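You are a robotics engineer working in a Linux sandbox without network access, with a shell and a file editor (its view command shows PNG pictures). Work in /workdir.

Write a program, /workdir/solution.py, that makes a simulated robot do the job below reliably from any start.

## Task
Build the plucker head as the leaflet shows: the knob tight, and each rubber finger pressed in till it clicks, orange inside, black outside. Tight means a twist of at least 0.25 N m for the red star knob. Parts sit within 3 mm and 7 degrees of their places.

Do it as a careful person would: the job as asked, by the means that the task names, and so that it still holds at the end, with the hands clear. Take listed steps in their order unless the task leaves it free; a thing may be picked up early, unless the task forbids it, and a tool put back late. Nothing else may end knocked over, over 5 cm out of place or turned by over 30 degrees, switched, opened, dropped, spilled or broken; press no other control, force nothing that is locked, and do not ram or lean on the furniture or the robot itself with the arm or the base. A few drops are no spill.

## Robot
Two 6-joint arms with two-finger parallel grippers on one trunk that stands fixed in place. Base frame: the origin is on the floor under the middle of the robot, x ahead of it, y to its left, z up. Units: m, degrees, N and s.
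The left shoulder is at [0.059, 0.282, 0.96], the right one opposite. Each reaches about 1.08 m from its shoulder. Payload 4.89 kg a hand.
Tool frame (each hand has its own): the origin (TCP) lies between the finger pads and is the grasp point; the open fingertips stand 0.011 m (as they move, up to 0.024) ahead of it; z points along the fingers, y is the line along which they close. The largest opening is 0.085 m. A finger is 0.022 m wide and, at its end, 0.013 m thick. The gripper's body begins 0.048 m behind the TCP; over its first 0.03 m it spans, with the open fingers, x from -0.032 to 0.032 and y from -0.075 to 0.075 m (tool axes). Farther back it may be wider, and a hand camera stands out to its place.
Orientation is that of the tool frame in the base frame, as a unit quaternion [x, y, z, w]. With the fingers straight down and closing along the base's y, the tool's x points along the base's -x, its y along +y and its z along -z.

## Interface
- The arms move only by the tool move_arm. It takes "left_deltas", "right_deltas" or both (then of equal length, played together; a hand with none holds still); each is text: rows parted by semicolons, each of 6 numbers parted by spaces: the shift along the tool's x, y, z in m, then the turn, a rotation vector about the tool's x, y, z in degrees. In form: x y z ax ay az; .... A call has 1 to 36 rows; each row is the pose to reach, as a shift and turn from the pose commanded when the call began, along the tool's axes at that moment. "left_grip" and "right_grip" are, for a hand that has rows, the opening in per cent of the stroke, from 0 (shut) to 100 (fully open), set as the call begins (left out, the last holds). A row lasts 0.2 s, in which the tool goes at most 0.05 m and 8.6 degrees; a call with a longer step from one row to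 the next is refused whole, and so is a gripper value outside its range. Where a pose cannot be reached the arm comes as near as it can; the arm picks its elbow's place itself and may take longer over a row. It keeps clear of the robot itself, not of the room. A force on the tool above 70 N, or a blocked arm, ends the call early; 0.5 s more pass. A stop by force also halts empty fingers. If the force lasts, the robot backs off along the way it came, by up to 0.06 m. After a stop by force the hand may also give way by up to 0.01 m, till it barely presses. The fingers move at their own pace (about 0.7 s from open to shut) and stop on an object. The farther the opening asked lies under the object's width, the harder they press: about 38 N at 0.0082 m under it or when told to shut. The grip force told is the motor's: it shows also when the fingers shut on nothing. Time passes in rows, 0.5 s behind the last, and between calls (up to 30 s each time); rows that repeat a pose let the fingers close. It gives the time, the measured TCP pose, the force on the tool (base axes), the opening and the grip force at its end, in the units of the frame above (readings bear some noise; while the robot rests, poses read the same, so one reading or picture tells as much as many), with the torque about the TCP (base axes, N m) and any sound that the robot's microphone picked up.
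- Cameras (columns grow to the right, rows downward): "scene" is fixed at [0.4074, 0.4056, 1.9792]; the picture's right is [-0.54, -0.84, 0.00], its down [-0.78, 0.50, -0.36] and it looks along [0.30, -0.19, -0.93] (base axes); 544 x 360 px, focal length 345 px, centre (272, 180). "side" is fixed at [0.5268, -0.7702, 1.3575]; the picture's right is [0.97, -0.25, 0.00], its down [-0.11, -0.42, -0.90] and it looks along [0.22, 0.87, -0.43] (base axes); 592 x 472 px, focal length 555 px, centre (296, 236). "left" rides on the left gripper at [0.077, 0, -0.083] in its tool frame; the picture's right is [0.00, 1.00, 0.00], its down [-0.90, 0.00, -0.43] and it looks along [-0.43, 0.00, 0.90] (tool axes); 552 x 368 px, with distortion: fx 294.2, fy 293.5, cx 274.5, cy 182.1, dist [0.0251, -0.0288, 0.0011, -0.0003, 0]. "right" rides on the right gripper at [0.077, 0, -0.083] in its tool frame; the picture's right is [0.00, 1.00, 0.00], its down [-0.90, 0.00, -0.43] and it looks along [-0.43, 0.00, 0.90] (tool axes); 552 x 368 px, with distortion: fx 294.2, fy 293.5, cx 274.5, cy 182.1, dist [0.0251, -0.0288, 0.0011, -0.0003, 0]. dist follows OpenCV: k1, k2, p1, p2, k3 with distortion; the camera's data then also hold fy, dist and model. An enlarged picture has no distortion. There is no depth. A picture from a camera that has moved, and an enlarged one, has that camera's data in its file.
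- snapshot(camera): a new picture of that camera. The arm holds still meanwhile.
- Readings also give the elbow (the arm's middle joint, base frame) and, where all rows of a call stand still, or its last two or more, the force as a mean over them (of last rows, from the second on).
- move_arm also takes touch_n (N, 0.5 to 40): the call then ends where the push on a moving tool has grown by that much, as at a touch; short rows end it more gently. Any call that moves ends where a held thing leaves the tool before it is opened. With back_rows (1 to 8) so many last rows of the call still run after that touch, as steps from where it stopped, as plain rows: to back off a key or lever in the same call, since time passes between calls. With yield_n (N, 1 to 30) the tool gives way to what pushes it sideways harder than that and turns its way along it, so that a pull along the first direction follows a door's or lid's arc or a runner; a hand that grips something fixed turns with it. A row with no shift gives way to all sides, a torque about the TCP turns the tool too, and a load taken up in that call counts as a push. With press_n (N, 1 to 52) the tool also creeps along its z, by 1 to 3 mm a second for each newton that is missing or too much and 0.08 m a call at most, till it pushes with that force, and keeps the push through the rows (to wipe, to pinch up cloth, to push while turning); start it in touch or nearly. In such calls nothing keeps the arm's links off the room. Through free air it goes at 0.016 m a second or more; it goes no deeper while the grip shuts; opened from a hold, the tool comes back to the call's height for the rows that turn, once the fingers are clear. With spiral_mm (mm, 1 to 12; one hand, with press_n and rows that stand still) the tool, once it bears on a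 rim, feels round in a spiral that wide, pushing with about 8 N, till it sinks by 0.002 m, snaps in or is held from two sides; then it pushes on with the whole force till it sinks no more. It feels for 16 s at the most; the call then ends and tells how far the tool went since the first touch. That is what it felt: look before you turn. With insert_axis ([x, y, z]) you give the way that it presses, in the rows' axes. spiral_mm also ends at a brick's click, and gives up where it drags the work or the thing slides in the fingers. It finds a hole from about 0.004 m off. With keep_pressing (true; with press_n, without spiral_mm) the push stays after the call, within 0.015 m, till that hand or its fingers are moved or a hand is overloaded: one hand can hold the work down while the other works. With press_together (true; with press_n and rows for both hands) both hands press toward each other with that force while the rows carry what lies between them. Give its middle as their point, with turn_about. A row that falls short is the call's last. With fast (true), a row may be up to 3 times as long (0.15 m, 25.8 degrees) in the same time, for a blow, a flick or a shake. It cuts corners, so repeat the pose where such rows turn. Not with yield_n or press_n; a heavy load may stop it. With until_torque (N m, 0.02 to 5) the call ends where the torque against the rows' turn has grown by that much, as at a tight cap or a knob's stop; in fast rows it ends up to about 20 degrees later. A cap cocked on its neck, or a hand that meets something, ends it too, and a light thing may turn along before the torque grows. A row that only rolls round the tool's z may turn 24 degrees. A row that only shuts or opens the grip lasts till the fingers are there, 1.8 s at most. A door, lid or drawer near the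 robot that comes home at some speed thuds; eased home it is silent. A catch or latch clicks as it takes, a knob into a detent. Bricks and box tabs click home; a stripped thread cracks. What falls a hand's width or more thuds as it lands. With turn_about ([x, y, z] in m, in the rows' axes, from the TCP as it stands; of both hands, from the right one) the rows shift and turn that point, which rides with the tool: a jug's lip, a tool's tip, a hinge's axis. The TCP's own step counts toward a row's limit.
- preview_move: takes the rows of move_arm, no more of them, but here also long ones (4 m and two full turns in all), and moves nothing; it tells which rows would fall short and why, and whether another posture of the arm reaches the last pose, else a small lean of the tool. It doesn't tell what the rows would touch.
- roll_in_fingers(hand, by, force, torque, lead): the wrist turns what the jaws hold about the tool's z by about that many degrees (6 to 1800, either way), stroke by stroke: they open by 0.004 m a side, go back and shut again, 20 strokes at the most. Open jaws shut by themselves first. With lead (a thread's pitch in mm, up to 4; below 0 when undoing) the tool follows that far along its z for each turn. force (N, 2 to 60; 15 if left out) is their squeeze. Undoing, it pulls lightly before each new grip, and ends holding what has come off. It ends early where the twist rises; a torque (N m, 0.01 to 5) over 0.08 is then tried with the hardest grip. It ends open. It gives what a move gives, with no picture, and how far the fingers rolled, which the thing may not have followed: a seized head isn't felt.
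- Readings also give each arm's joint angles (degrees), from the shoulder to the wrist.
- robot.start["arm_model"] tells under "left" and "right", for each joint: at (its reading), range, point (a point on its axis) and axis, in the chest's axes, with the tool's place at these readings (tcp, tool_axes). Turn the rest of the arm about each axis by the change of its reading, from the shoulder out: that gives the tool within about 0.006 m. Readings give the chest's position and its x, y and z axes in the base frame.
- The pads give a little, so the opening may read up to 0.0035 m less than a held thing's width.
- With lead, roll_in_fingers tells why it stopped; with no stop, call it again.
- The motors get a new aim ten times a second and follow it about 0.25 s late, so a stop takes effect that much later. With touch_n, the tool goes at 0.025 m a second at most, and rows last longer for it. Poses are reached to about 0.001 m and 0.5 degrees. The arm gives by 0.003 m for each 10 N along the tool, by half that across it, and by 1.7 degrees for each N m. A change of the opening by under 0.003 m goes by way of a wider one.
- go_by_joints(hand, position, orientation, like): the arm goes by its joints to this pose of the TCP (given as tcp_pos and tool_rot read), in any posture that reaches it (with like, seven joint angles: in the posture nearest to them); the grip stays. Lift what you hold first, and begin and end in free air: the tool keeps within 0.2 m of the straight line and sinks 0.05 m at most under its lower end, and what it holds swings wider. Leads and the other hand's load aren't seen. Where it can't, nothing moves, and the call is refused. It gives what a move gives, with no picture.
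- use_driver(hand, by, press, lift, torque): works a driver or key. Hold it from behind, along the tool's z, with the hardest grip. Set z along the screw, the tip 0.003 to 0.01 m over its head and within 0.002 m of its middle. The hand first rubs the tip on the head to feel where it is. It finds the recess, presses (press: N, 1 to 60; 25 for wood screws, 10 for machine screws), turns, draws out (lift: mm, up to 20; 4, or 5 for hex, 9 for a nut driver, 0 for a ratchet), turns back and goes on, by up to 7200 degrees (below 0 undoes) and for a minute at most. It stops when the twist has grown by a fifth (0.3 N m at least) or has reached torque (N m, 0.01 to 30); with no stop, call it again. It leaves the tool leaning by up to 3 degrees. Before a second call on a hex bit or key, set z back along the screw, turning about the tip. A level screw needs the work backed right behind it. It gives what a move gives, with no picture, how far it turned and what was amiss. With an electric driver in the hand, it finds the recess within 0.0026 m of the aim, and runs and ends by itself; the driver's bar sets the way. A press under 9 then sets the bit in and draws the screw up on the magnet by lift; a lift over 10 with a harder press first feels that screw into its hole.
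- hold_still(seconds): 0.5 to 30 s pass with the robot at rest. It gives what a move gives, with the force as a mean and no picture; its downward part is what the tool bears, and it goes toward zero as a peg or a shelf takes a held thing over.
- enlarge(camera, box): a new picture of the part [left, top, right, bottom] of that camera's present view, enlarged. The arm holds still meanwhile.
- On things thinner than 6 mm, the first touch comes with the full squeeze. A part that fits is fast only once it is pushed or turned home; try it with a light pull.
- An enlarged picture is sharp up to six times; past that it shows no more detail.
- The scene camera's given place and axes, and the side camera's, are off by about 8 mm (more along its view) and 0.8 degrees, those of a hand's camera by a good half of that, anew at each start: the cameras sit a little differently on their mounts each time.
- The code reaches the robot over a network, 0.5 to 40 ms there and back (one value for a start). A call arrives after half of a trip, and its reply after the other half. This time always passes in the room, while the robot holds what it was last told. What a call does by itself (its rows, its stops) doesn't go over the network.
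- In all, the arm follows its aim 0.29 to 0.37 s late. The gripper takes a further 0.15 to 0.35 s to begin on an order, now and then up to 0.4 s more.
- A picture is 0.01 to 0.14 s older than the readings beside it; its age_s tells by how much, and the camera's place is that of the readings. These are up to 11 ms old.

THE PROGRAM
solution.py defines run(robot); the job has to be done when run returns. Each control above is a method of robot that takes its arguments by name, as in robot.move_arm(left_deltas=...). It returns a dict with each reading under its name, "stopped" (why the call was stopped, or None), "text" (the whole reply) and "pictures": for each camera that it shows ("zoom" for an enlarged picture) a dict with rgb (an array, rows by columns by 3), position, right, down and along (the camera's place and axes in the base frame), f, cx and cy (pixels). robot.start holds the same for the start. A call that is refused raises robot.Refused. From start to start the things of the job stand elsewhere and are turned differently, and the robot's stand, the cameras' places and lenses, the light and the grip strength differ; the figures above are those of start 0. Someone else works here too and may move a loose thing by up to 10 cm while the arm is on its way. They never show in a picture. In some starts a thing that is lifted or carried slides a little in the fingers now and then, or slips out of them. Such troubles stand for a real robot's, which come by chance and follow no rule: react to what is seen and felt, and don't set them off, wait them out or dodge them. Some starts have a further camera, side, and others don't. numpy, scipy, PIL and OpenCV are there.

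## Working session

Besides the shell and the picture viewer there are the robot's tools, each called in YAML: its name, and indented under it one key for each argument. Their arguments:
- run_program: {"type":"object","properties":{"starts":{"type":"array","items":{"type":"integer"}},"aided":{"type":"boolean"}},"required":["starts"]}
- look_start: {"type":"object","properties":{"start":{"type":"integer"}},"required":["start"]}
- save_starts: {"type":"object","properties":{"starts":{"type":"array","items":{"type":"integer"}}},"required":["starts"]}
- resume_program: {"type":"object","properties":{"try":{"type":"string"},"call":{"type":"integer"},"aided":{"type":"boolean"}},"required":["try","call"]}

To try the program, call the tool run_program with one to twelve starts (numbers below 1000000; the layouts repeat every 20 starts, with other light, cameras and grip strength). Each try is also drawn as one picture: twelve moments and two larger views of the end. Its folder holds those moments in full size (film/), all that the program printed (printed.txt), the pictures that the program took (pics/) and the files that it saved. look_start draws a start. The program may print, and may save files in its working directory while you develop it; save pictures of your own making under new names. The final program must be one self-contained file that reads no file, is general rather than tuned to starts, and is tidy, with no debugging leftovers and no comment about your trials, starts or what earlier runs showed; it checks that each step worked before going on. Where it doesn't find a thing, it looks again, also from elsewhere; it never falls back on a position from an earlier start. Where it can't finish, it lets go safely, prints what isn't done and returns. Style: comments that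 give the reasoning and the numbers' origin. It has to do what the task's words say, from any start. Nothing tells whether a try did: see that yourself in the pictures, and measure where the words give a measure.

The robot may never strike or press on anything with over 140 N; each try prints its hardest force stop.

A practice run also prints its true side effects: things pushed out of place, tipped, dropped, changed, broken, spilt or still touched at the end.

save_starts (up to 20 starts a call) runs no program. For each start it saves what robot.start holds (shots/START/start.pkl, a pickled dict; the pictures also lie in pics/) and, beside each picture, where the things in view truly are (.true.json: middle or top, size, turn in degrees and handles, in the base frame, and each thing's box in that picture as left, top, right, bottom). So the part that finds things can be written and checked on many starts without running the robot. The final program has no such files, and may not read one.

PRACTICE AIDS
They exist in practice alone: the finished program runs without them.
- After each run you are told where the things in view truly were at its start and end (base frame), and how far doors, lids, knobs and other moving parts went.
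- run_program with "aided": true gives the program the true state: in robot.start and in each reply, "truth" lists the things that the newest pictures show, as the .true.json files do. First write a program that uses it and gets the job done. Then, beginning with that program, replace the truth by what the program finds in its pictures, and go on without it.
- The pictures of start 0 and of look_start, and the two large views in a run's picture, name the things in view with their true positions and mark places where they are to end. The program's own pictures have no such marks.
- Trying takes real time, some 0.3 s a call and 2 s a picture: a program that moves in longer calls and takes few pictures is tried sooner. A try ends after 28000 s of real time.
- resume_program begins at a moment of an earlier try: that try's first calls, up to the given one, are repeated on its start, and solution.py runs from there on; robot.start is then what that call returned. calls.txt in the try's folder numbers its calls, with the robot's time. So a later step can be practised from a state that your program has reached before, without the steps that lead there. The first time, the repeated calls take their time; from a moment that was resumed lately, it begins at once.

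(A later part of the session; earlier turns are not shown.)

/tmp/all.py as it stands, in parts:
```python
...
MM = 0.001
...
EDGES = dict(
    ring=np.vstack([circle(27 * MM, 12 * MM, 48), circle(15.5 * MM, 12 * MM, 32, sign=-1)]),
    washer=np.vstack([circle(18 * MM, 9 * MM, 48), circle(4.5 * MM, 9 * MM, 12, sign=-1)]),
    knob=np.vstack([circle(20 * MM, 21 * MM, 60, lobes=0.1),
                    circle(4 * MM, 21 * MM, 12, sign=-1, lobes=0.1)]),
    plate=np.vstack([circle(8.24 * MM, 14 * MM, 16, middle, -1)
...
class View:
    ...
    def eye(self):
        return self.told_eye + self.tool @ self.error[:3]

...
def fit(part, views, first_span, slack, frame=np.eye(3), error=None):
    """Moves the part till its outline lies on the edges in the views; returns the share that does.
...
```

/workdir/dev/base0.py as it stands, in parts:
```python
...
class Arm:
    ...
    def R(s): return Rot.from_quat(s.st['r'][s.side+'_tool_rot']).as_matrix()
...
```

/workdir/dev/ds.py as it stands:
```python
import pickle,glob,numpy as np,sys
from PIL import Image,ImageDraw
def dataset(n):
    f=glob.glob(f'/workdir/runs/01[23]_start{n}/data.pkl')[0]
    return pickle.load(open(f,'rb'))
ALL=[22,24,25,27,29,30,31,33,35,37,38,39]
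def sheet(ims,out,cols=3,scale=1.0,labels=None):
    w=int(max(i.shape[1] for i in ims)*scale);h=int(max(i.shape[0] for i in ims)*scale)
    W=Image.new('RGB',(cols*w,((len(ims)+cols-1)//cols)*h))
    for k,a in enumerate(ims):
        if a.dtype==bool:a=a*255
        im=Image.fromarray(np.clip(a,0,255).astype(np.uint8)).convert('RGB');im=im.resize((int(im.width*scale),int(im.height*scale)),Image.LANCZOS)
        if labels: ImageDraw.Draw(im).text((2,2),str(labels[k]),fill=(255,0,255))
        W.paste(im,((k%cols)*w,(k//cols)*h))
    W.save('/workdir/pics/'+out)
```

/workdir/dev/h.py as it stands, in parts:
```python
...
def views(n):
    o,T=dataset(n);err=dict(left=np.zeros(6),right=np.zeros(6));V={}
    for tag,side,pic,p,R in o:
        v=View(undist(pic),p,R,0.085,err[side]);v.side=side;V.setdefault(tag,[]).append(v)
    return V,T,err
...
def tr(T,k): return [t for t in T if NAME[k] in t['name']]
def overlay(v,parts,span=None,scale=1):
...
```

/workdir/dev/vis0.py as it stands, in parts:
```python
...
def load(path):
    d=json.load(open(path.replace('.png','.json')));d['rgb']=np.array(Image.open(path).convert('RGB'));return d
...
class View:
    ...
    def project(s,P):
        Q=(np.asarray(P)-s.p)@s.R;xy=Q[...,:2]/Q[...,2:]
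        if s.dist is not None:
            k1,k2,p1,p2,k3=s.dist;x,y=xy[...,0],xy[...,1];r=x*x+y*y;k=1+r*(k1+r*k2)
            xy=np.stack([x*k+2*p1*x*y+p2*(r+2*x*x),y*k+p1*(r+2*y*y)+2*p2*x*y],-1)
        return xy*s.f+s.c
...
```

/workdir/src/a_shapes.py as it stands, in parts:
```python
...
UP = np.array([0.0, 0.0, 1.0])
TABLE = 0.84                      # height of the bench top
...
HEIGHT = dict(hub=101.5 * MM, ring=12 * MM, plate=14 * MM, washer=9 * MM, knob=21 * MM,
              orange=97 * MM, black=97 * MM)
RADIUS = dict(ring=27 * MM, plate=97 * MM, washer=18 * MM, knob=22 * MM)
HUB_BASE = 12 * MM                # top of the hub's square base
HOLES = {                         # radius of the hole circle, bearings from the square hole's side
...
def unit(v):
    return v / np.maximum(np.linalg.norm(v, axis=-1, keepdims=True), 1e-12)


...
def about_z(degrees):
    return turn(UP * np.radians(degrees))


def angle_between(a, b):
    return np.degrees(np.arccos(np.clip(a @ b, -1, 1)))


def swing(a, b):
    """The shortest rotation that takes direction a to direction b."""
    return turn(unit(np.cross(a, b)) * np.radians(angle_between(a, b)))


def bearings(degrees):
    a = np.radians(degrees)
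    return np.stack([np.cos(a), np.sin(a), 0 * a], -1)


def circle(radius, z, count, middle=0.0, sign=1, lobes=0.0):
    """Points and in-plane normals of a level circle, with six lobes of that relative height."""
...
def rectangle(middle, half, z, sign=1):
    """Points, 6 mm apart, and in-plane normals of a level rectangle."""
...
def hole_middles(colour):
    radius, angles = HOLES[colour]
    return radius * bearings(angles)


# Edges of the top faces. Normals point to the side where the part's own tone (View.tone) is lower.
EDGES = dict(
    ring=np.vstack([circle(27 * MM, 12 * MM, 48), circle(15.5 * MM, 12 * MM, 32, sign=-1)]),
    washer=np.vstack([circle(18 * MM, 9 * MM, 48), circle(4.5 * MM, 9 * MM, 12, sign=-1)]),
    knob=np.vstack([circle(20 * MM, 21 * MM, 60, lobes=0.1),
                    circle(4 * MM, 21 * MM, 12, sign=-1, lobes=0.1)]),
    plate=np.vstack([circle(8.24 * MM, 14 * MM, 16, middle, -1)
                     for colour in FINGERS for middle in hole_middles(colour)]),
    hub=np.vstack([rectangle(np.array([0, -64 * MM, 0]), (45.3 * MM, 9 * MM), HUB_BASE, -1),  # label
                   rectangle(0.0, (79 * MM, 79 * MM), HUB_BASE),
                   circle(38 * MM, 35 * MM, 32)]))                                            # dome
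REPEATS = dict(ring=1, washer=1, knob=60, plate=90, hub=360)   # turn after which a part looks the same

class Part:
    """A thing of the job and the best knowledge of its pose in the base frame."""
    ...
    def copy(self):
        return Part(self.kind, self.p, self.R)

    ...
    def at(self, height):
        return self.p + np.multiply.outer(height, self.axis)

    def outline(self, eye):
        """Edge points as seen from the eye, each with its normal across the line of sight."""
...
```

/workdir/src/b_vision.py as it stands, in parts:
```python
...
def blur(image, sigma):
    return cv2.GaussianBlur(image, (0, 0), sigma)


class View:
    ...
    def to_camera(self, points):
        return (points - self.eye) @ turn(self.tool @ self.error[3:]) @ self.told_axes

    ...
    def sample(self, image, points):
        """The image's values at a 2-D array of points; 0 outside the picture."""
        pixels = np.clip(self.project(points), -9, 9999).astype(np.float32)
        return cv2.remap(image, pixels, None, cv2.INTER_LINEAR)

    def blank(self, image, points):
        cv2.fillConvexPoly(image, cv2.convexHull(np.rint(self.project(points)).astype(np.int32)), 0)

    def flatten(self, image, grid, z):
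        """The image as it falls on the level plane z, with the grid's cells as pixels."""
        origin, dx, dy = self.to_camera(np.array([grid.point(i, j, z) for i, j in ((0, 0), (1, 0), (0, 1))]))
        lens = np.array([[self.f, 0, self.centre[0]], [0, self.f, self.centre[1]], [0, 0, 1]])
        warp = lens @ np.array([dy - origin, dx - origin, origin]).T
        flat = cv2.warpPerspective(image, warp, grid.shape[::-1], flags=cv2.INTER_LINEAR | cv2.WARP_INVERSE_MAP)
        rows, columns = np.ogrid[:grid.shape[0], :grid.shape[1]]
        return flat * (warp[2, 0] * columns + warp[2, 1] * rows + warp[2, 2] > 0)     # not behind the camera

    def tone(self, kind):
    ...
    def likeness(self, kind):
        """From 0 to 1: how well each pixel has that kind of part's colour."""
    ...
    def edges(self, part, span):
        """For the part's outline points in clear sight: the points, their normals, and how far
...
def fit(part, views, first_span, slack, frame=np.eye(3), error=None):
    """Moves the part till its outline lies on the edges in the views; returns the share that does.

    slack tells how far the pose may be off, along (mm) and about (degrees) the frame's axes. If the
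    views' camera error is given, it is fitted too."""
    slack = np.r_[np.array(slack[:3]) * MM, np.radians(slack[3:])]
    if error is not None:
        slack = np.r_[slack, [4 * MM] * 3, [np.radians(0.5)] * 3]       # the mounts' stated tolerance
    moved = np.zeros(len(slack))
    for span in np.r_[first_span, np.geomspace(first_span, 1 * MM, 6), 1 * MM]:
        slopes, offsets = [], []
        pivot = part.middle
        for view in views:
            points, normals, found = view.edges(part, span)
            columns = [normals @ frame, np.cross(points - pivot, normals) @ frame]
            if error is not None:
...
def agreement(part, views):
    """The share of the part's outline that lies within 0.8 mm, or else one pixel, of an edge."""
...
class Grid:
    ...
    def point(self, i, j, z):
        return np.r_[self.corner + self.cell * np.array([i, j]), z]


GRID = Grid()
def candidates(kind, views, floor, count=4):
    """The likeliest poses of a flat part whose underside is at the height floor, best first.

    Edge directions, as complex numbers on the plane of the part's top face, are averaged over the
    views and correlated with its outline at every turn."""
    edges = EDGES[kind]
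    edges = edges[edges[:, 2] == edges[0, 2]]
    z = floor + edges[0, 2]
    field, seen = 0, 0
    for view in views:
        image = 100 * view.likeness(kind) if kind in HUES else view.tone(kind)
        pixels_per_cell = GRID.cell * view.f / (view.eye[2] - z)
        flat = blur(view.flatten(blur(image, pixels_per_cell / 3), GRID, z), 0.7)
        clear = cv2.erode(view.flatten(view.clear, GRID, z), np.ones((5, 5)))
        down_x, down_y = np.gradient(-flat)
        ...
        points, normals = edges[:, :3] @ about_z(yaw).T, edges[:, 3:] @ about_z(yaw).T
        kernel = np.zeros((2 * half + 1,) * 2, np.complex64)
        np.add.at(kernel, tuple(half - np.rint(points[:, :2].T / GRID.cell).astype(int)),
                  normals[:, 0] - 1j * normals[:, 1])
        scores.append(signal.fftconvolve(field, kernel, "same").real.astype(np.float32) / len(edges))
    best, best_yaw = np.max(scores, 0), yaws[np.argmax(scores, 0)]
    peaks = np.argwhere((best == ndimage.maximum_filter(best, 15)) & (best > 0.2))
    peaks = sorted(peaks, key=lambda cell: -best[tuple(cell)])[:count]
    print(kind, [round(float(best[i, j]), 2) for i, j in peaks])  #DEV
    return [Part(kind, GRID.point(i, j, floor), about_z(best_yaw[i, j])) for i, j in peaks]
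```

View /workdir/pics/a.png

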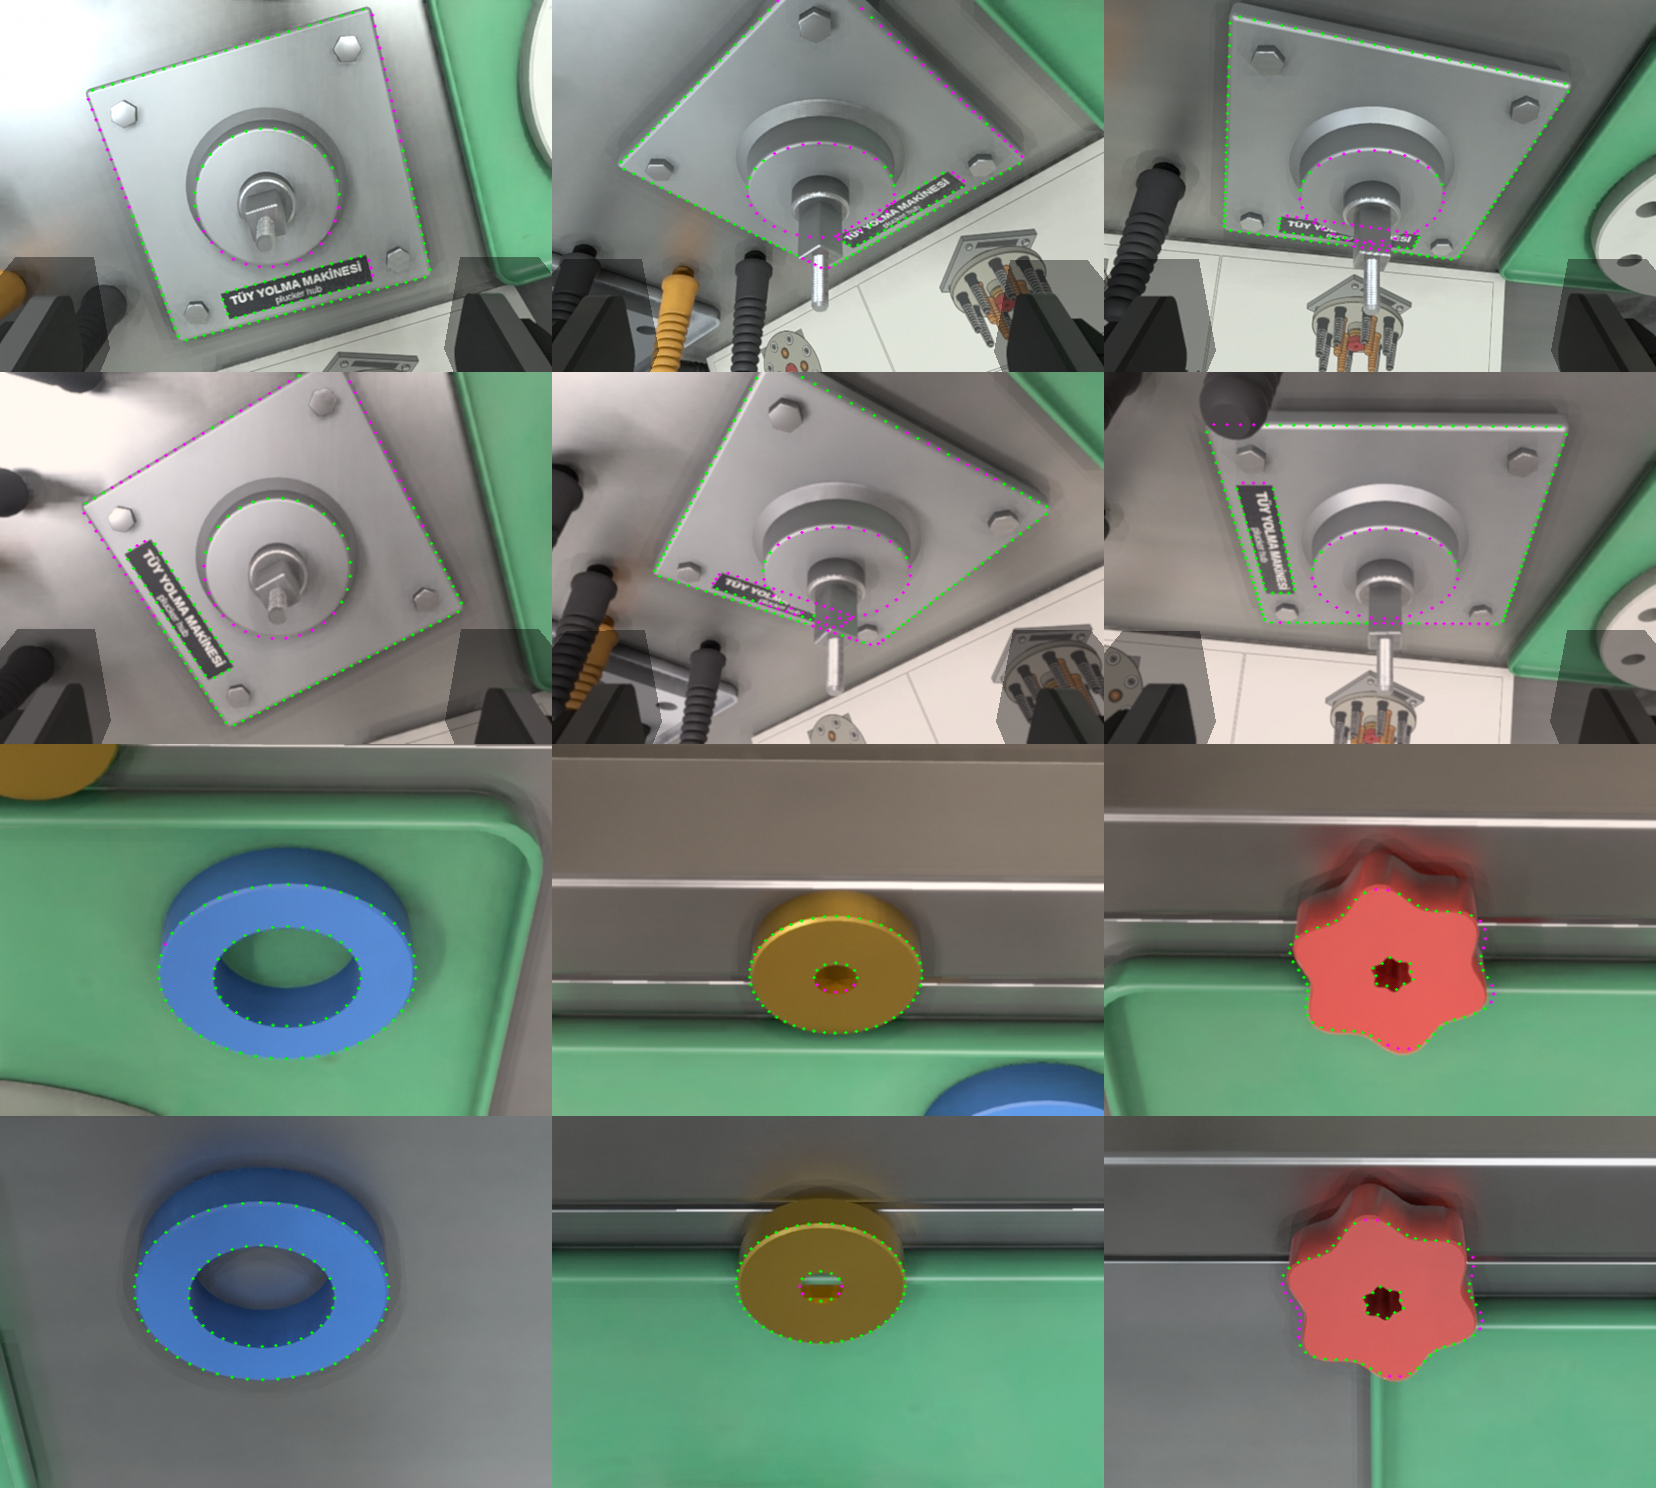

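```bash
cd /workdir/dev; cat > t2.py <<'E'
from h import *
from scipy.optimize import least_squares
cal=pickle.load(open('cal.pkl','rb'))
D={}
for n in ALL:
    V,T,err=views(n);err['left'][:]=cal[n]['left'];D[n]=({k:V[k] for k in('hub','ring','washer','knob')},T)
def shape(k,g):
    g=np.array(g)*MM
    if k=='ring':return np.vstack([circle(g[0],g[2],48),circle(g[1],g[2],32,sign=-1)])
    if k=='washer':return np.vstack([circle(g[0],g[2],48),circle(g[1],g[2],12,sign=-1)])
    if k=='knob':return np.vstack([circle(g[0],g[2],60,lobes=g[3]/g[0]),circle(g[1],g[2],12,sign=-1,lobes=g[3]/g[0])])
    if k=='hub':
        a=rectangle(np.array([0,-64*MM,0]),(45.3*MM,9*MM),0,-1);a[:,0]*=g[0]/.0453;a[:,1]=(a[:,1]+.064)*g[1]/.009-g[2];a[:,2]=g[3]
        b=rectangle(0.,(79*MM,79*MM),g[5]);b[:,:2]*=g[4]/.079
        return np.vstack([a,b,circle(g[6],g[7],32)])
for k,g in(('ring',[27,15.5,12]),('washer',[18,4.5,9]),('knob',[19,3.8,21,2]),('hub',[45.3,9,64,13,79,13,38,35])):
    parts=[]
    EDGES[k]=shape(k,g)
    for n,(V,T) in D.items():
        t=tr(T,k)[0]
        if t['tilt']:continue
        best=None
        for y in((0,15,30,45) if k=='knob' else (t['yaw'],)):
            p=Part(k,t['centre'][:2]+[t['foot_top_z'][0]],about_z(y));q=fit(p,V[k],2*MM,(1,1,.01,.01,.01,10 if k=='knob' else .5))
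            if best is None or q>best[0]:best=(q,p)
        parts.append((best[1],V[k],t))
    g=np.array(g,float)
    for it in range(4):
        M=[]
        for p,vs,t in parts:
            fit(p,vs,1.5*MM,(1,1,.01,.01,.01,1))
            for v in vs:
                P,N=p.outline(v.eye);sh=v.sample(v.clear,P[:,None])[:,0]>.99
                d=np.full(len(P),np.nan);d[sh]=v.edges(p,1.5*MM)[2];M.append((len(M),p,P+N*d[:,None],N,np.isfinite(d)))
        def res(x):
            E=shape(k,x[:len(g)])[:,:3];o=[]
            for i,p,Q,N,ok in M:
                j=[id(a[0]) for a in parts].index(id(p));o.append((((p.p+np.r_[x[len(g)+2*j:len(g)+2*j+2],0]*MM+E@p.R.T)-Q)*N).sum(1)[ok]/MM)
            return np.concatenate(o+[x[len(g):]*.3])
        r=least_squares(res,np.r_[g,np.zeros(2*len(parts))],loss='cauchy',f_scale=.3);g=r.x[:len(g)];EDGES[k]=shape(k,g)
    print(k,g,np.median(abs(r.fun)),'xy bias',np.mean([(p.p-t['centre'])[:2] for p,_,t in parts],0)*1e3,[round(agreement(p,vs),2) for p,vs,t in parts])
E
python3 t2.py
```

```text
ring [26.82 15.44 11.56] 0.1376513163975176 xy bias [-0.02 -0.12] [np.float64(0.97), np.float64(0.97), np.float64(0.96), np.float64(0.97), np.float64(0.96), np.float64(0.97), np.float64(0.97), np.float64(0.97), np.float64(0.97), np.float64(0.97), np.float64(0.97), np.float64(0.97)]
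washer [17.88  4.43  8.09] 0.12680436574962278 xy bias [ 0.18 -0.08] [np.float64(0.87), np.float64(0.93), np.float64(0.94), np.float64(0.89), np.float64(0.92), np.float64(0.93), np.float64(0.95), np.float64(0.87), np.float64(0.93), np.float64(0.9), np.float64(0.91), np.float64(0.9)]
knob [18.65  3.85 20.85  2.13] 0.12611692319753534 xy bias [ 0.1  -0.32] [np.float64(0.93), np.float64(0.95), np.float64(0.93), np.float64(0.92), np.float64(0.95), np.float64(0.93), np.float64(0.94)]
hub [44.63  8.74 63.77 15.18 78.98 13.86 37.41 34.55] 0.18981550335786745 xy bias [ 0.42 -0.1 ] [np.float64(0.75), np.float64(0.82), np.float64(0.8), np.float64(0.79), np.float64(0.77), np.float64(0.84), np.float64(0.75), np.float64(0.76), np.float64(0.82), np.float64(0.89), np.float64(0.78), np.float64(0.78)]
```

```bash
cd /workdir/src; python3 - <<'E'
s=open('a_shapes.py').read()
a=s.index('EDGES = dict(');b=s.index('REPEATS =')
s=s[:a]+'''EDGES = dict(
    ring=np.vstack([circle(26.8 * MM, 11.6 * MM, 48), circle(15.45 * MM, 11.6 * MM, 32, sign=-1)]),
    washer=np.vstack([circle(17.9 * MM, 8.1 * MM, 48), circle(4.45 * MM, 8.1 * MM, 12, sign=-1)]),
    knob=np.vstack([circle(18.65 * MM, 20.9 * MM, 60, lobes=0.114),
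                    circle(3.85 * MM, 20.9 * MM, 12, sign=-1, lobes=0.114)]),
    plate=np.vstack([circle(8.24 * MM, 14 * MM, 16, middle, -1)
                     for colour in FINGERS for middle in hole_middles(colour)]),
    hub=np.vstack([rectangle(LABEL, (44.6 * MM, 8.75 * MM), 0, -1),
                   rectangle(0.0, (79 * MM, 79 * MM), 13.9 * MM),        # base
                   circle(37.4 * MM, 34.6 * MM, 32)]))                   # dome
'''+s[b:]
s=s.replace("HUB_BASE = 12 * MM                # top of the hub's square base","LABEL = np.array([0, -63.8, 15.2]) * MM       # middle of the black label on the hub's base")
open('a_shapes.py','w').write(s)
s=open('b_vision.py').read()
s=s.replace("edges = edges[edges[:, 2] == edges[0, 2]]","edges = edges[np.abs(edges[:, 2] - edges[0, 2]) < 2 * MM]")
s=s.replace("[4 * MM] * 3","[6 * MM] * 3")
s=s.replace("    print(kind, [round(float(best[i, j]), 2) for i, j in peaks])  #DEV\n","")
s+='''def finger_hull(finger, margin):
    rings = [circle(radius + margin, z, 10)[:, :3] for radius, z in
             ((8 * MM, -margin), (13.5 * MM, 14 * MM), (8 * MM, HEIGHT[finger.kind] + margin))]
    return finger.p + np.vstack(rings) @ finger.R.T


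def finger_guesses(solid, heights):
    """Rough poses of fingers in a voxel volume: upright ones first, then slanting and lying ones."""
    column = blur(solid[(heights > TABLE + 0.02) & (heights < TABLE + 0.09)].mean(0), 1.5)
    cells = np.argwhere((column == ndimage.maximum_filter(column, 7)) & (column > 0.4))
    for i, j in sorted(cells, key=lambda cell: -column[tuple(cell)]):
        yield [(GRID.point(i, j, TABLE + 2 * MM), UP)]
    smooth = ndimage.gaussian_filter(solid, (0.5, 1.5, 1.5))
    seeds = np.argwhere((smooth == ndimage.maximum_filter(smooth, (3, 9, 9))) & (smooth > 0.4))
    slopes = np.radians(np.arange(-50, 51, 10))[:, None, None]
    directions = (np.cos(slopes) * bearings(np.arange(0, 180, 6.0)) + np.sin(slopes) * UP).reshape(-1, 3)
    steps = np.arange(-20, 21) * 4 * MM
    scale = np.array([GRID.cell, GRID.cell, heights[1] - heights[0]])
    for k, i, j in sorted(seeds, key=lambda seed: -smooth[tuple(seed)])[:60]:
        # The best 80 mm stretch of any line through the seed.
        lines = np.array([i, j, k]) + directions[:, None] * steps[:, None] / scale
        values = ndimage.map_coordinates(smooth, np.moveaxis(lines[..., [2, 0, 1]], -1, 0), order=1)
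        means = ndimage.uniform_filter1d(values, 21, axis=1, mode="constant")
        line, step = np.unravel_index(means.argmax(), means.shape)
        if means[line, step] > 0.35:
            middle = GRID.point(i, j, heights[k]) + directions[line] * steps[step]
            yield [(middle - way * 52 * MM, way) for way in (directions[line], -directions[line])]


def find_fingers(views, known):
    """All loose fingers in the views, in any pose. known: the hub and the fingers that are in.

    A voxel counts as solid to the degree that every view which sees it shows the colour there.
    What a finger accounts for is blanked, so that its image cannot vouch for a phantom."""
    unexplained = [view.clear.copy() for view in views]

    def explain(part):
        points = (part.p + (LABEL + rectangle(0.0, (50 * MM, 12 * MM), 0)[:, :3]) @ part.R.T
                  if part.kind == "hub" else finger_hull(part, 1.5 * MM))
        for view, mask in zip(views, unexplained):
            if view.to_camera(points)[:, 2].min() > 0.02:
                view.blank(mask, points)

    def support(finger):
        line = finger.at(np.linspace(18, 88, 12) * MM)[None]
        shown = sum(view.sample(mask * view.likeness(finger.kind), line) for view, mask in zip(views, unexplained))
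        return np.mean(shown / (sum(view.sample(mask, line) for view, mask in zip(views, unexplained)) + 0.5))

    for part in known:
        explain(part)
    found = []
    heights = TABLE + np.arange(6, 103, 6) * MM
    for colour in FINGERS:
        images = [np.dstack([mask * view.likeness(colour), mask]) for view, mask in zip(views, unexplained)]
        sums = np.array([sum(view.flatten(image, GRID, z) for view, image in zip(views, images)) for z in heights])
        solid = (sums[..., 0] / (sums[..., 1] + 0.7)) ** 2
        for poses in finger_guesses(solid, heights):
            guesses = [Part(colour, foot, swing(UP, axis)) for foot, axis in poses]
            if support(guesses[0]) < 0.5:
                continue
            slack = (4, 4, 4, 1, 1, 1) if len(guesses) == 1 else (8, 8, 8, 12, 12, 12)
            shares = [fit(guess, views, 6 * MM, slack) for guess in guesses]
            finger = guesses[np.argmax(shares)]
            note("   guess", colour, finger.middle * 1e3, round(finger.tilt), np.round(shares, 2), round(support(finger), 2))  #DEV
            finger.share = max(shares)  #DEV
            if max(shares) > 0.4 and support(finger) > 0.55:
                found.append(finger)
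                explain(finger)
    return found


'''
s=s.replace("""        return flat * (warp[2, 0] * columns + warp[2, 1] * rows + warp[2, 2] > 0)     # not behind the camera
""","""        flat[warp[2, 0] * columns + warp[2, 1] * rows + warp[2, 2] <= 0] = 0       # behind the camera
        return flat
""")
open('b_vision.py','w').write(s)
E
cd ../dev; cat >> h.py <<'E'
NOTES=[]
def note(*a): NOTES.append(' '.join(str(x) for x in a))
E
python3 t1.py | grep -v init | head -30; cat > t3.py <<'E'
from h import *
import time
cal=pickle.load(open('cal.pkl','rb'));ims=[];lab=[]
for n in (map(int,sys.argv[1:]) if sys.argv[1:] else ALL):
    V,T,err=views(n)
    for s in err:err[s][:]=cal[n][s]
    t=tr(T,'hub')[0];hub=Part('hub',t['centre'][:2]+[.84],about_z(t['yaw']));t0=time.time();NOTES.clear()
    F=find_fingers(V['survey'],[hub]);print(n,[sum(f.kind==k for f in F) for k in FINGERS],round(time.time()-t0,1),'s',len(NOTES),'fits')
    TT=[t for t in T if 'rubber' in t['name']];E=[]
    for f in F:
        m=[t for t in TT if f.kind in t['name'] and np.linalg.norm(f.middle-t['centre'])<.015]
        if m: TT.remove(m[0]);E.append([*(f.middle-m[0]['centre'])*1e3,f.tilt-m[0]['tilt'],f.share])
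        if not m or m[0]['tilt']>10: print('    ',f.kind,f.middle*1e3,round(f.tilt),f.axis,round(f.share,2),np.array(E[-1]) if m else 'EXTRA')
    E=np.array(E);print('    mean',E.mean(0),'max',abs(E).max(0),'min share',E[:,4].min().round(2))
    for t in TT:print('    MISSED',t['name'],t['centre'],t['tilt'])
    if sys.argv[1:]:
        print('\n'.join(NOTES));ims+=[overlay(v,F) for v in V['survey']]
if ims:sheet(ims,'a.png',3)
E
python3 t3.py
```

```text
   fit 0.98 [ 0.29 -0.59 -0.2 ] -0.3 0.11 [0.93 0.83 3.97] [-0.61 -0.03 -0.05]
   right 0.97 [-2.6   4.12 11.16] [ 0.51 -0.33 -0.14]
   hub [-1.  1.] 0.79 [ 0.82 -0.33 -0.68] 839.6 0.17
   ring [-1. -3.] 0.97 [ 0.15  0.15 -0.24] 839.8 0.1 0
   washer [ 2. -1.] 0.87 [ 0.37 -0.29  0.21] 843.7 0.1 0
   knob [ 0.5 -2. ] 0.94 [ 0.28 -0.58  0.75] 840.3 0.7 0
   fit 0.99 [0.48 0.81 0.23] 0.18 0.02 [-1.41 -0.97 -4.84] [-0.51  0.01  0.09]
   right 0.97 [ 3.06 -4.32  1.23] [-0.37 -0.06 -0.52]
   hub [0.5 2. ] 0.77 [ 0.61  0.73 -0.18] 840.1 0.09
   ring [-2.  0.] 0.97 [0.45 0.62 0.07] 844.1 0.1 0
   washer [1. 1.] 0.93 [0.15 0.8  0.84] 840.3 0.2 0
   knob [-0.5  0.5] 0.95 [-0.17  1.01  0.53] 845.1 4.5 4
   fit 0.98 [0.77 0.21 0.16] -0.24 0.18 [ 6.34 -1.82 -6.08] [ 0.32 -0.62 -0.02]
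   right 0.97 [ 4.95 -1.73 -4.23] [ 0.15 -0.16  0.14]
   hub [ 1.  -0.5] 0.79 [ 1.12 -0.23  0.01] 840.3 -0.23
   ring [ 0.  -2.5] 0.97 [0.39 0.48 0.58] 840.6 0.1 0
   washer [-1.  1.] 0.93 [0.42 0.65 1.2 ] 840.7 0.1 0
   knob [-4.5  1. ] 0.96 [0.82 0.61 1.24] 840.7 0.6 0
   fit 0.99 [-0.56  0.85  0.34] -0.11 0.04 [-1.03  8.57 -0.4 ] [-0.38 -0.09  0.46]
   right 0.84 [0.11 2.85 2.14] [ 0.02 -0.16 -0.41]
   hub [-2.5 -0. ] 0.81 [ 0.11  0.41 -0.16] 840.1 0.3
   ring [-2. -0.] 0.97 [-0.59  0.83  0.02] 844.0 0.1 0
   washer [-0.5 -2. ] 0.9 [-0.46  0.7   0.57] 840.1 0.2 0
   knob [-2.  -0.5] 0.93 [-0.62  0.86  0.42] 843.9 0.4 0
   fit 0.98 [ 0.82 -0.48 -0.03] -0.28 0.07 [ 2.73 -1.33  8.33] [ 0.16 -0.18 -0.35]
   right 0.97 [-1.05  1.91  4.49] [-0.34  0.01  0.24]
   hub [-0.5 -1.5] 0.75 [ 1.23 -0.13  0.01] 840.3 -0.23
   ring [ 0.5 -2.5] 0.96 [ 0.65 -0.32 -0.28] 843.7 0.3 0
   washer [0.5 0.5] 0.92 [ 1.01 -0.69  0.3 ] 839.8 0.2 0
   knob [-3.  0.] 0.95 [-0.22 -0.47  0.35] 843.1 13.8 14
22 [4, 10] 17.2 s 25 fits
     orange [ 824.56 -258.76  894.18] 1 [-0.02  0.01  1.  ] 0.9 EXTRA
     black [ 908.46 -151.35  851.33] 101 [ 0.97 -0.15 -0.2 ] 0.49 [-1.54 -4.35 -3.67  3.49  0.49]
     black [719.11 174.26 845.27] 86 [0.09 0.99 0.07] 0.4 EXTRA
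     black [ 887.29 -108.66  855.06] 100 [ 0.17 -0.97 -0.18] 0.47 EXTRA
    mean [ 0.49  0.29 -1.02  0.69  0.82] max [1.54 4.35 3.67 3.49 0.95] min share 0.49
24 [4, 8] 12.3 s 15 fits
     orange [629.14 -55.98 887.2 ] 0 [-0. -0.  1.] 0.8 EXTRA
     black [904.81 -64.81 868.12] 74 [0.96 0.01 0.28] 0.78 [-0.19  0.19 -1.88 -0.14  0.78]
    mean [ 1.27  0.11 -1.08  0.37  0.8 ] max [2.11 1.03 1.88 0.84 0.88] min share 0.65
25 [4, 9] 10.2 s 18 fits
     orange [ 750.21 -138.94  893.91] 1 [-0.02 -0.    1.  ] 0.82 EXTRA
     black [ 958.74 -157.86  854.23] 97 [ 0.99 -0.01 -0.13] 0.8 [-1.26  0.14 -0.77 -0.69  0.8 ]
     black [966.5  706.63 871.58] 122 [ 0.8   0.28 -0.53] 0.65 EXTRA
    mean [ 0.07  0.86 -0.7   0.45  0.79] max [1.63 2.05 1.88 1.46 0.91] min share 0.65
27 [4, 11] 17.9 s 38 fits
     orange [ 908.34 -205.72  854.53] 98 [ 0.99 -0.01 -0.14] 0.76 EXTRA
     black [ 896.49 -139.58  866.86] 75 [0.97 0.   0.26] 0.65 [-8.51  0.42 -3.14  1.11  0.65]
     black [1027.49 -197.68  950.49] 96 [ 0.91 -0.4  -0.11] 0.4 EXTRA
     black [712.96 157.15 846.92] 89 [-0.18 -0.98  0.02] 0.4 EXTRA
     black [1034.57  539.98  921.08] 128 [ 0.78  0.14 -0.61] 0.57 EXTRA
    mean [-0.9   0.31 -0.74  0.3   0.85] max [8.51 0.7  3.14 1.11 0.92] min share 0.65
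29 [4, 8] 11.5 s 21 fits
     orange [ 824.88 -309.78  894.21] 1 [-0.01  0.01  1.  ] 0.93 EXTRA
    mean [ 0.99  0.13 -0.03  0.48  0.83] max [1.6  0.99 0.5  1.04 0.9 ] min share 0.74
30 [4, 10] 12.2 s 23 fits
     orange [ 660.09 -488.39  888.35] 0 [-0.  0.  1.] 0.79 EXTRA
     black [ 934.67 -335.76  852.13] 97 [ 0.97  0.22 -0.12] 0.86 [ 0.67  0.24 -2.87 -0.94  0.86]
     black [ 894.43 -148.25  857.27] 91 [ 0.89  0.46 -0.02] 0.82 [ 0.43 -0.25 -1.73 -0.91  0.82]
     black [962.85  43.93 889.64] 121 [ 0.73  0.45 -0.51] 0.41 EXTRA
     black [942.63  47.8  883.43] 144 [ 0.57  0.15 -0.81] 0.42 EXTRA
    mean [ 0.93  0.25 -1.04 -0.02  0.88] max [1.81 0.76 2.87 0.94 0.96] min share 0.81
31 [4, 9] 10.7 s 19 fits
     orange [ 838.   -315.08  887.95] 0 [-0. -0.  1.] 0.9 EXTRA
     black [914.55   1.31 853.55] 97 [ 0.36  0.93 -0.12] 0.78 [-0.45 -2.69 -0.45 -1.16  0.78]
     black [ 955.96 -279.31  854.34] 98 [ 0.99 -0.01 -0.13] 0.81 [-4.04 -0.31 -0.66 -0.44  0.81]
     black [964.54 706.3  867.4 ] 60 [-0.8  -0.33  0.5 ] 0.57 EXTRA
    mean [-0.57 -0.44 -0.12  0.3   0.75] max [4.04 2.69 1.35 1.89 0.9 ] min share 0.64
33 [4, 12] 17.2 s 29 fits
     orange [ 862.31 -441.85  887.31] 0 [-0.01  0.    1.  ] 0.85 EXTRA
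     black [ 946.09 -129.67  882.16] 54 [0.81 0.   0.59] 0.89 [ 1.09 -0.67  0.16  0.92  0.89]
     black [679.84 -80.61 836.01] 88 [0.05 1.   0.03] 0.42 EXTRA
     black [738.12 137.41 846.16] 88 [-0.1  -0.99  0.03] 0.43 EXTRA
     black [949.34 667.79 858.9 ] 115 [ 0.9  -0.07 -0.43] 0.43 EXTRA
     black [676.25 467.27 841.88] 87 [ 0.03 -1.    0.05] 0.41 EXTRA
    mean [ 1.62 -0.65  0.68  0.31  0.86] max [2.25 1.18 1.5  0.92 0.95] min share 0.76
35 [4, 8] 16.0 s 24 fits
     orange [820.08 -75.91 889.14] 1 [-0.01  0.    1.  ] 0.89 EXTRA
     black [ 828.32 -417.83  852.5 ] 94 [ 0.03 -1.   -0.08] 0.59 [1.32 8.17 1.5  0.5  0.59]
     black [ 898.31 -414.57  852.39] 94 [-0.08 -0.99 -0.07] 0.61 [ 1.31  8.43  1.39 -0.05  0.61]
    mean [1.8  1.66 0.86 0.4  0.81] max [2.94 8.43 1.7  0.97 0.89] min share 0.59
37 [5, 10] 13.8 s 24 fits
     orange [ 958.76 -309.01  851.68] 95 [ 0.64 -0.76 -0.09] 0.65 EXTRA
     orange [841.74 656.77 861.21] 64 [-0.64 -0.63  0.43] 0.4 EXTRA
     black [812.65 208.85 845.17] 88 [-0.29  0.96  0.04] 0.46 EXTRA
     black [895.04 305.39 849.85] 91 [-0.92 -0.4  -0.01] 0.49 EXTRA
    mean [ 0.01  0.8  -0.66  0.42  0.84] max [0.75 1.27 1.9  0.87 0.93] min share 0.75
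38 [4, 8] 12.4 s 23 fits
     orange [ 646.53 -191.97  888.34] 0 [-0. -0.  1.] 0.86 EXTRA
     black [873.09 -37.96 849.84] 94 [ 0.75  0.66 -0.07] 0.68 [ 0.09  0.04 -1.16 -0.03  0.68]
    mean [ 0.89 -0.66 -0.8   0.4   0.85] max [1.52 1.22 1.75 1.16 0.95] min share 0.68
39 [4, 10] 10.0 s 22 fits
     orange [ 732.89 -435.94  886.37] 1 [-0.02 -0.    1.  ] 0.86 EXTRA
     black [943.55  70.98 898.94] 119 [ 0.88 -0.   -0.48] 0.43 EXTRA
     black [998.73 113.08 871.94] 59 [-0.85 -0.02  0.52] 0.45 EXTRA
    mean [-0.18 -1.06 -2.14  0.46  0.81] max [1.11 1.65 2.86 0.9  0.9 ] min share 0.69
```

```bash
cd /workdir/dev; cat > t4.py <<'E'
from h import *
import time
cal=pickle.load(open('cal.pkl','rb'));ims=[];lab=[]
for n in ALL:
    V,T,err=views(n)
    for s in err:err[s][:]=cal[n][s]
    t=tr(T,'hub')[0];hub=Part('hub',t['centre'][:2]+[.84],about_z(t['yaw']))
    L=[t for t in T if 'rubber' in t['name'] and t['tilt']>20]
    for k,t in enumerate(L):
        vs=V['lying'][3*k:3*k+3];NOTES.clear();t0=time.time()
        F=find_fingers(vs,[hub]);print(n,t['centre'],t['tilt'],round(time.time()-t0,1))
        for f in F:
            if f.tilt>10:print('    ',f.kind,(f.middle-t['centre'])*1e3,round(f.tilt),f.axis,round(f.share,2))
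        if n in(22,27,35,38) and k==0: ims+=[overlay(v,F) for v in vs]
sheet(ims,'a.png',3)
E
python3 t4.py
```

```text
22 [0.91, -0.147, 0.855] 98 1.3
     black [ 0.69  0.97 -1.94] 98 [ 0.99 -0.01 -0.14] 0.61
24 [0.905, -0.065, 0.87] 74 1.3
     black [-0.18 -0.76 -0.4 ] 75 [0.97 0.   0.25] 0.74
     black [-78.01  92.1   -2.65] 132 [-0.03  0.74 -0.67] 0.41
25 [0.96, -0.158, 0.855] 98 1.0
     black [-0.02  1.65 -3.  ] 97 [ 0.99 -0.01 -0.12] 0.69
27 [0.905, -0.14, 0.87] 74 2.2
     orange [  2.01 -64.96 -13.82] 97 [ 0.99 -0.01 -0.13] 0.68
     black [-2.37  0.52  1.76] 75 [ 0.96 -0.    0.26] 0.76
30 [0.934, -0.336, 0.855] 98 1.3
     black [-0.45 -0.73 -1.05] 97 [ 0.97  0.22 -0.13] 0.7
30 [0.894, -0.148, 0.859] 92 1.8
     black [ 5.75 -2.71 -6.8 ] 95 [-0.87 -0.48 -0.09] 0.41
31 [0.96, -0.279, 0.855] 98 1.7
     orange [-124.99  -27.26   27.3 ] 140 [ 0.26 -0.59 -0.76] 0.45
     black [-0.57  0.29 -0.1 ] 98 [ 0.99 -0.   -0.13] 0.68
31 [0.915, 0.004, 0.854] 98 2.7
     black [-3.84 -7.54  2.8 ] 97 [ 0.35  0.93 -0.12] 0.63
33 [0.945, -0.129, 0.882] 53 2.2
     black [ 1.04 -0.24  0.52] 52 [0.79 0.   0.61] 0.75
35 [0.897, -0.423, 0.851] 94 1.5
     black [-67.97  -3.36   0.4 ] 94 [ 0.04 -1.   -0.07] 0.8
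     black [ 1.13 -0.13  0.84] 93 [-0.1  -0.99 -0.05] 0.81
35 [0.827, -0.426, 0.851] 94 2.4
     black [1.61 0.44 0.58] 93 [ 0.03 -1.   -0.06] 0.79
     black [70.94  3.08  0.46] 93 [-0.1  -0.99 -0.05] 0.83
38 [0.873, -0.038, 0.851] 94 1.6
     black [ 0.21 -3.39 -1.57] 90 [0.71 0.71 0.  ] 0.52
```

View /workdir/pics/a.png

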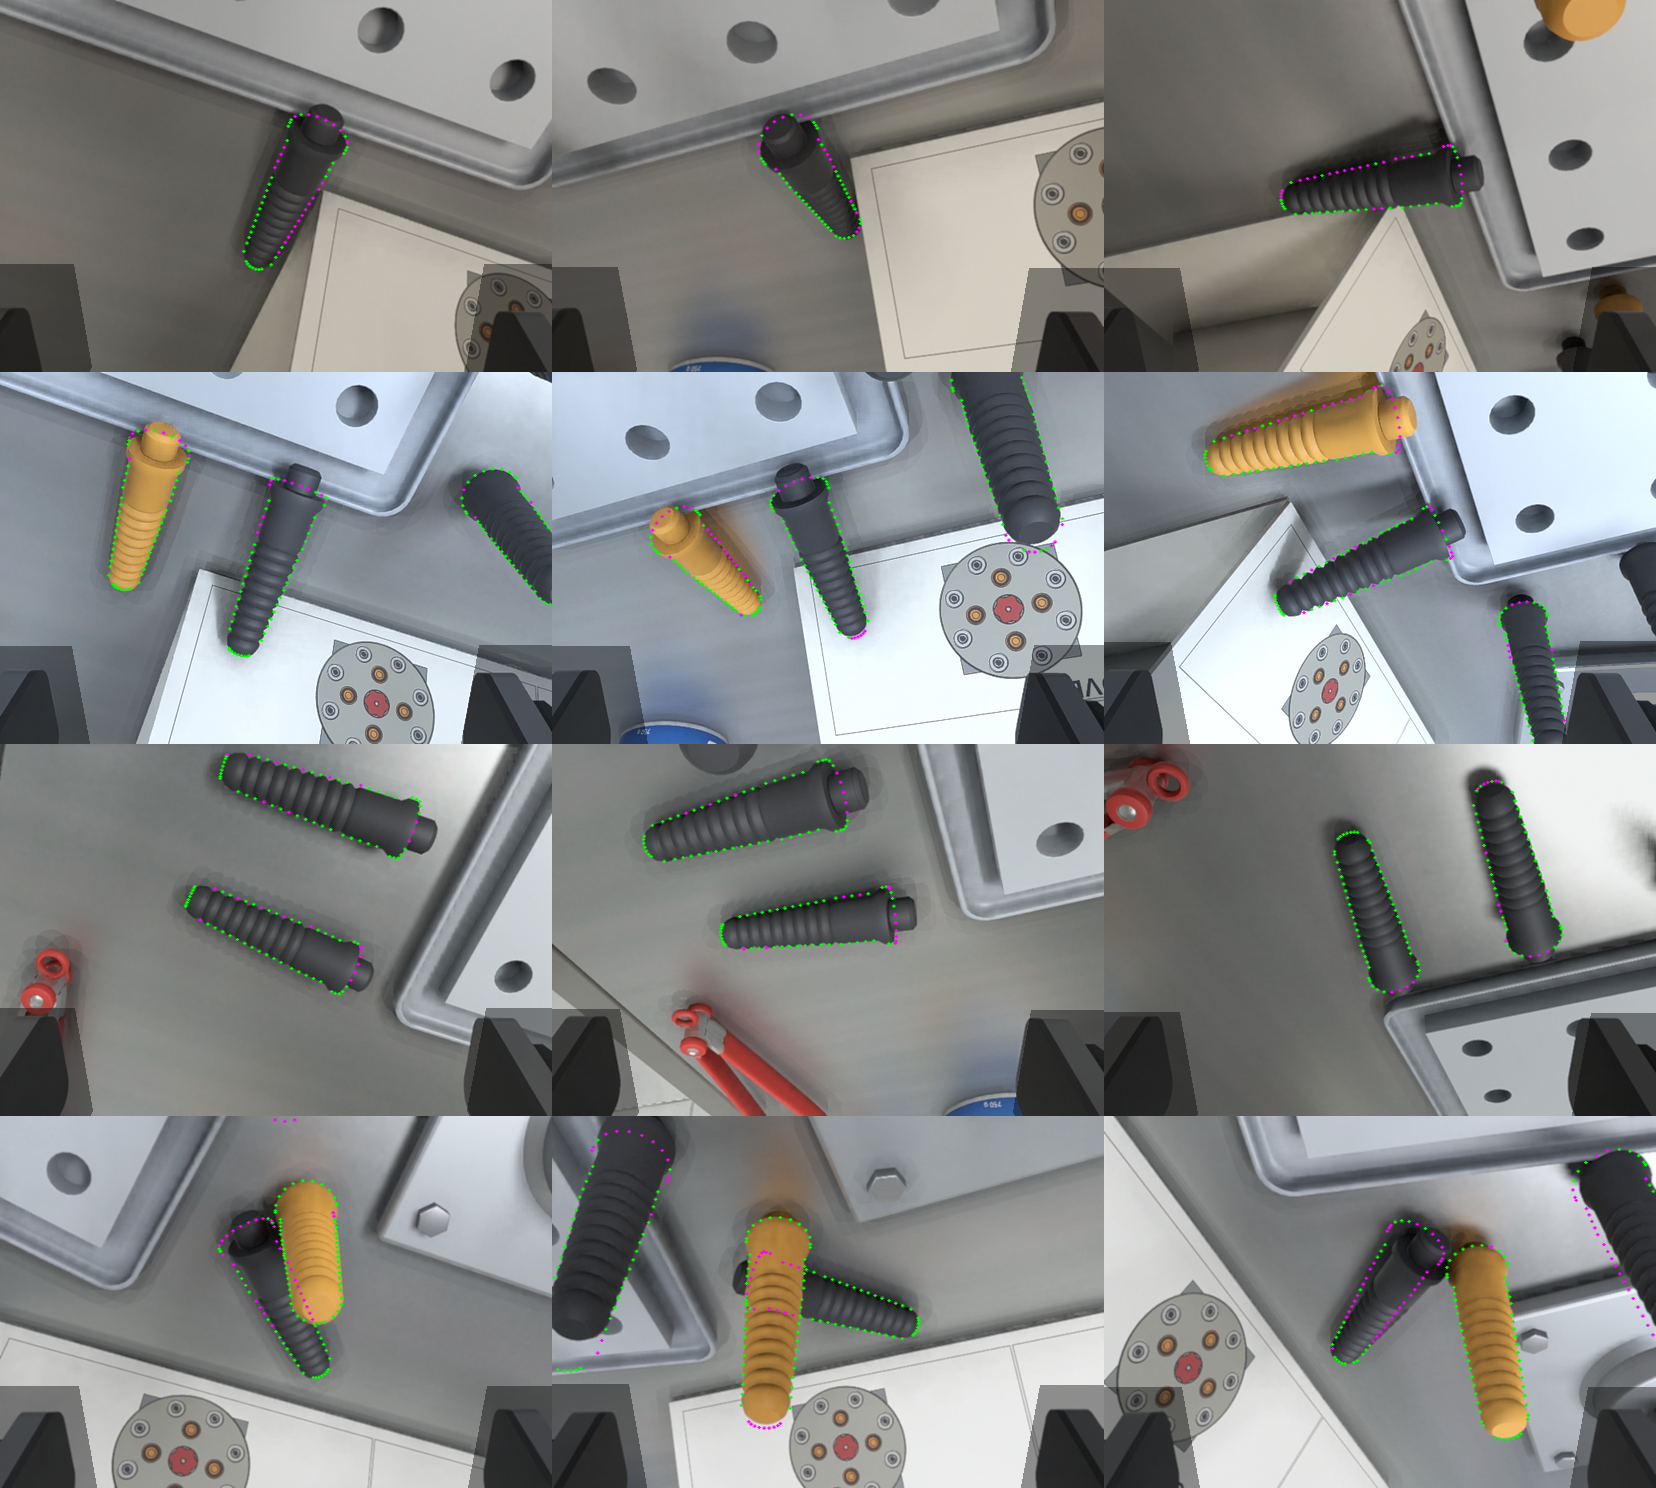

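```bash
cd /workdir/dev; cat > t5.py <<'E'
from h import *
cal=pickle.load(open('cal.pkl','rb'));ims=[]
def rect(v,f):
    e=unit(np.cross(f.axis,v.eye-f.middle));S=np.arange(-8,105,.1)*MM;Rr=np.arange(-18,18,.1)*MM
    P=f.p+S[None,:,None]*f.axis+Rr[:,None,None]*e
    im=cv2.remap(v.rgb,v.project(P).astype(np.float32),None,cv2.INTER_CUBIC).clip(0,255);im=(255*(im/255)**.6).astype(np.uint8).copy()
    for s in range(0,101,5):
        for r in range(-15,16,5):cv2.circle(im,(80+s*10,180+r*10),2 if s%10==0 else 1,(255,0,0),-1)
    print(angle_between(f.axis,unit(v.eye-f.middle)));return im
for n,ks in((27,[2]),(35,[0,3])):
    V,T,err=views(n)
    for s in err:err[s][:]=cal[n][s]
    F=find_fingers(V['lying'][:3],[]);F=[f for f in F if f.tilt>80]
    for k in ks:ims.append(rect(V['lying'][k],F[0]))
import vis0
pic=vis0.load('/workdir/runs/005_start1/pics/045_zoom.png');v=View(pic,np.zeros(3),np.eye(3),.085,np.zeros(6));v.clear[:]=1
v0=vis0.View(pic,np.r_[np.array([1.9,-0.8,1.41])*1e-3,np.radians([0.122,0.016,-0.341])]);v.told_eye=v0.p;v.told_axes=v0.R
f=Part('orange' if v.rgb[184,276,0]>100 else 'black',[0.632,-0.079,0.84]);fit(f,[v],3*MM,(1,1,.01,.01,.01,.01));ims.append(rect(v,f))
sheet(ims,'a.png',1)
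E
python3 t5.py
```

```text
113.67575493665261
85.78329691799055
87.27215615123237
80.87988310225514
```

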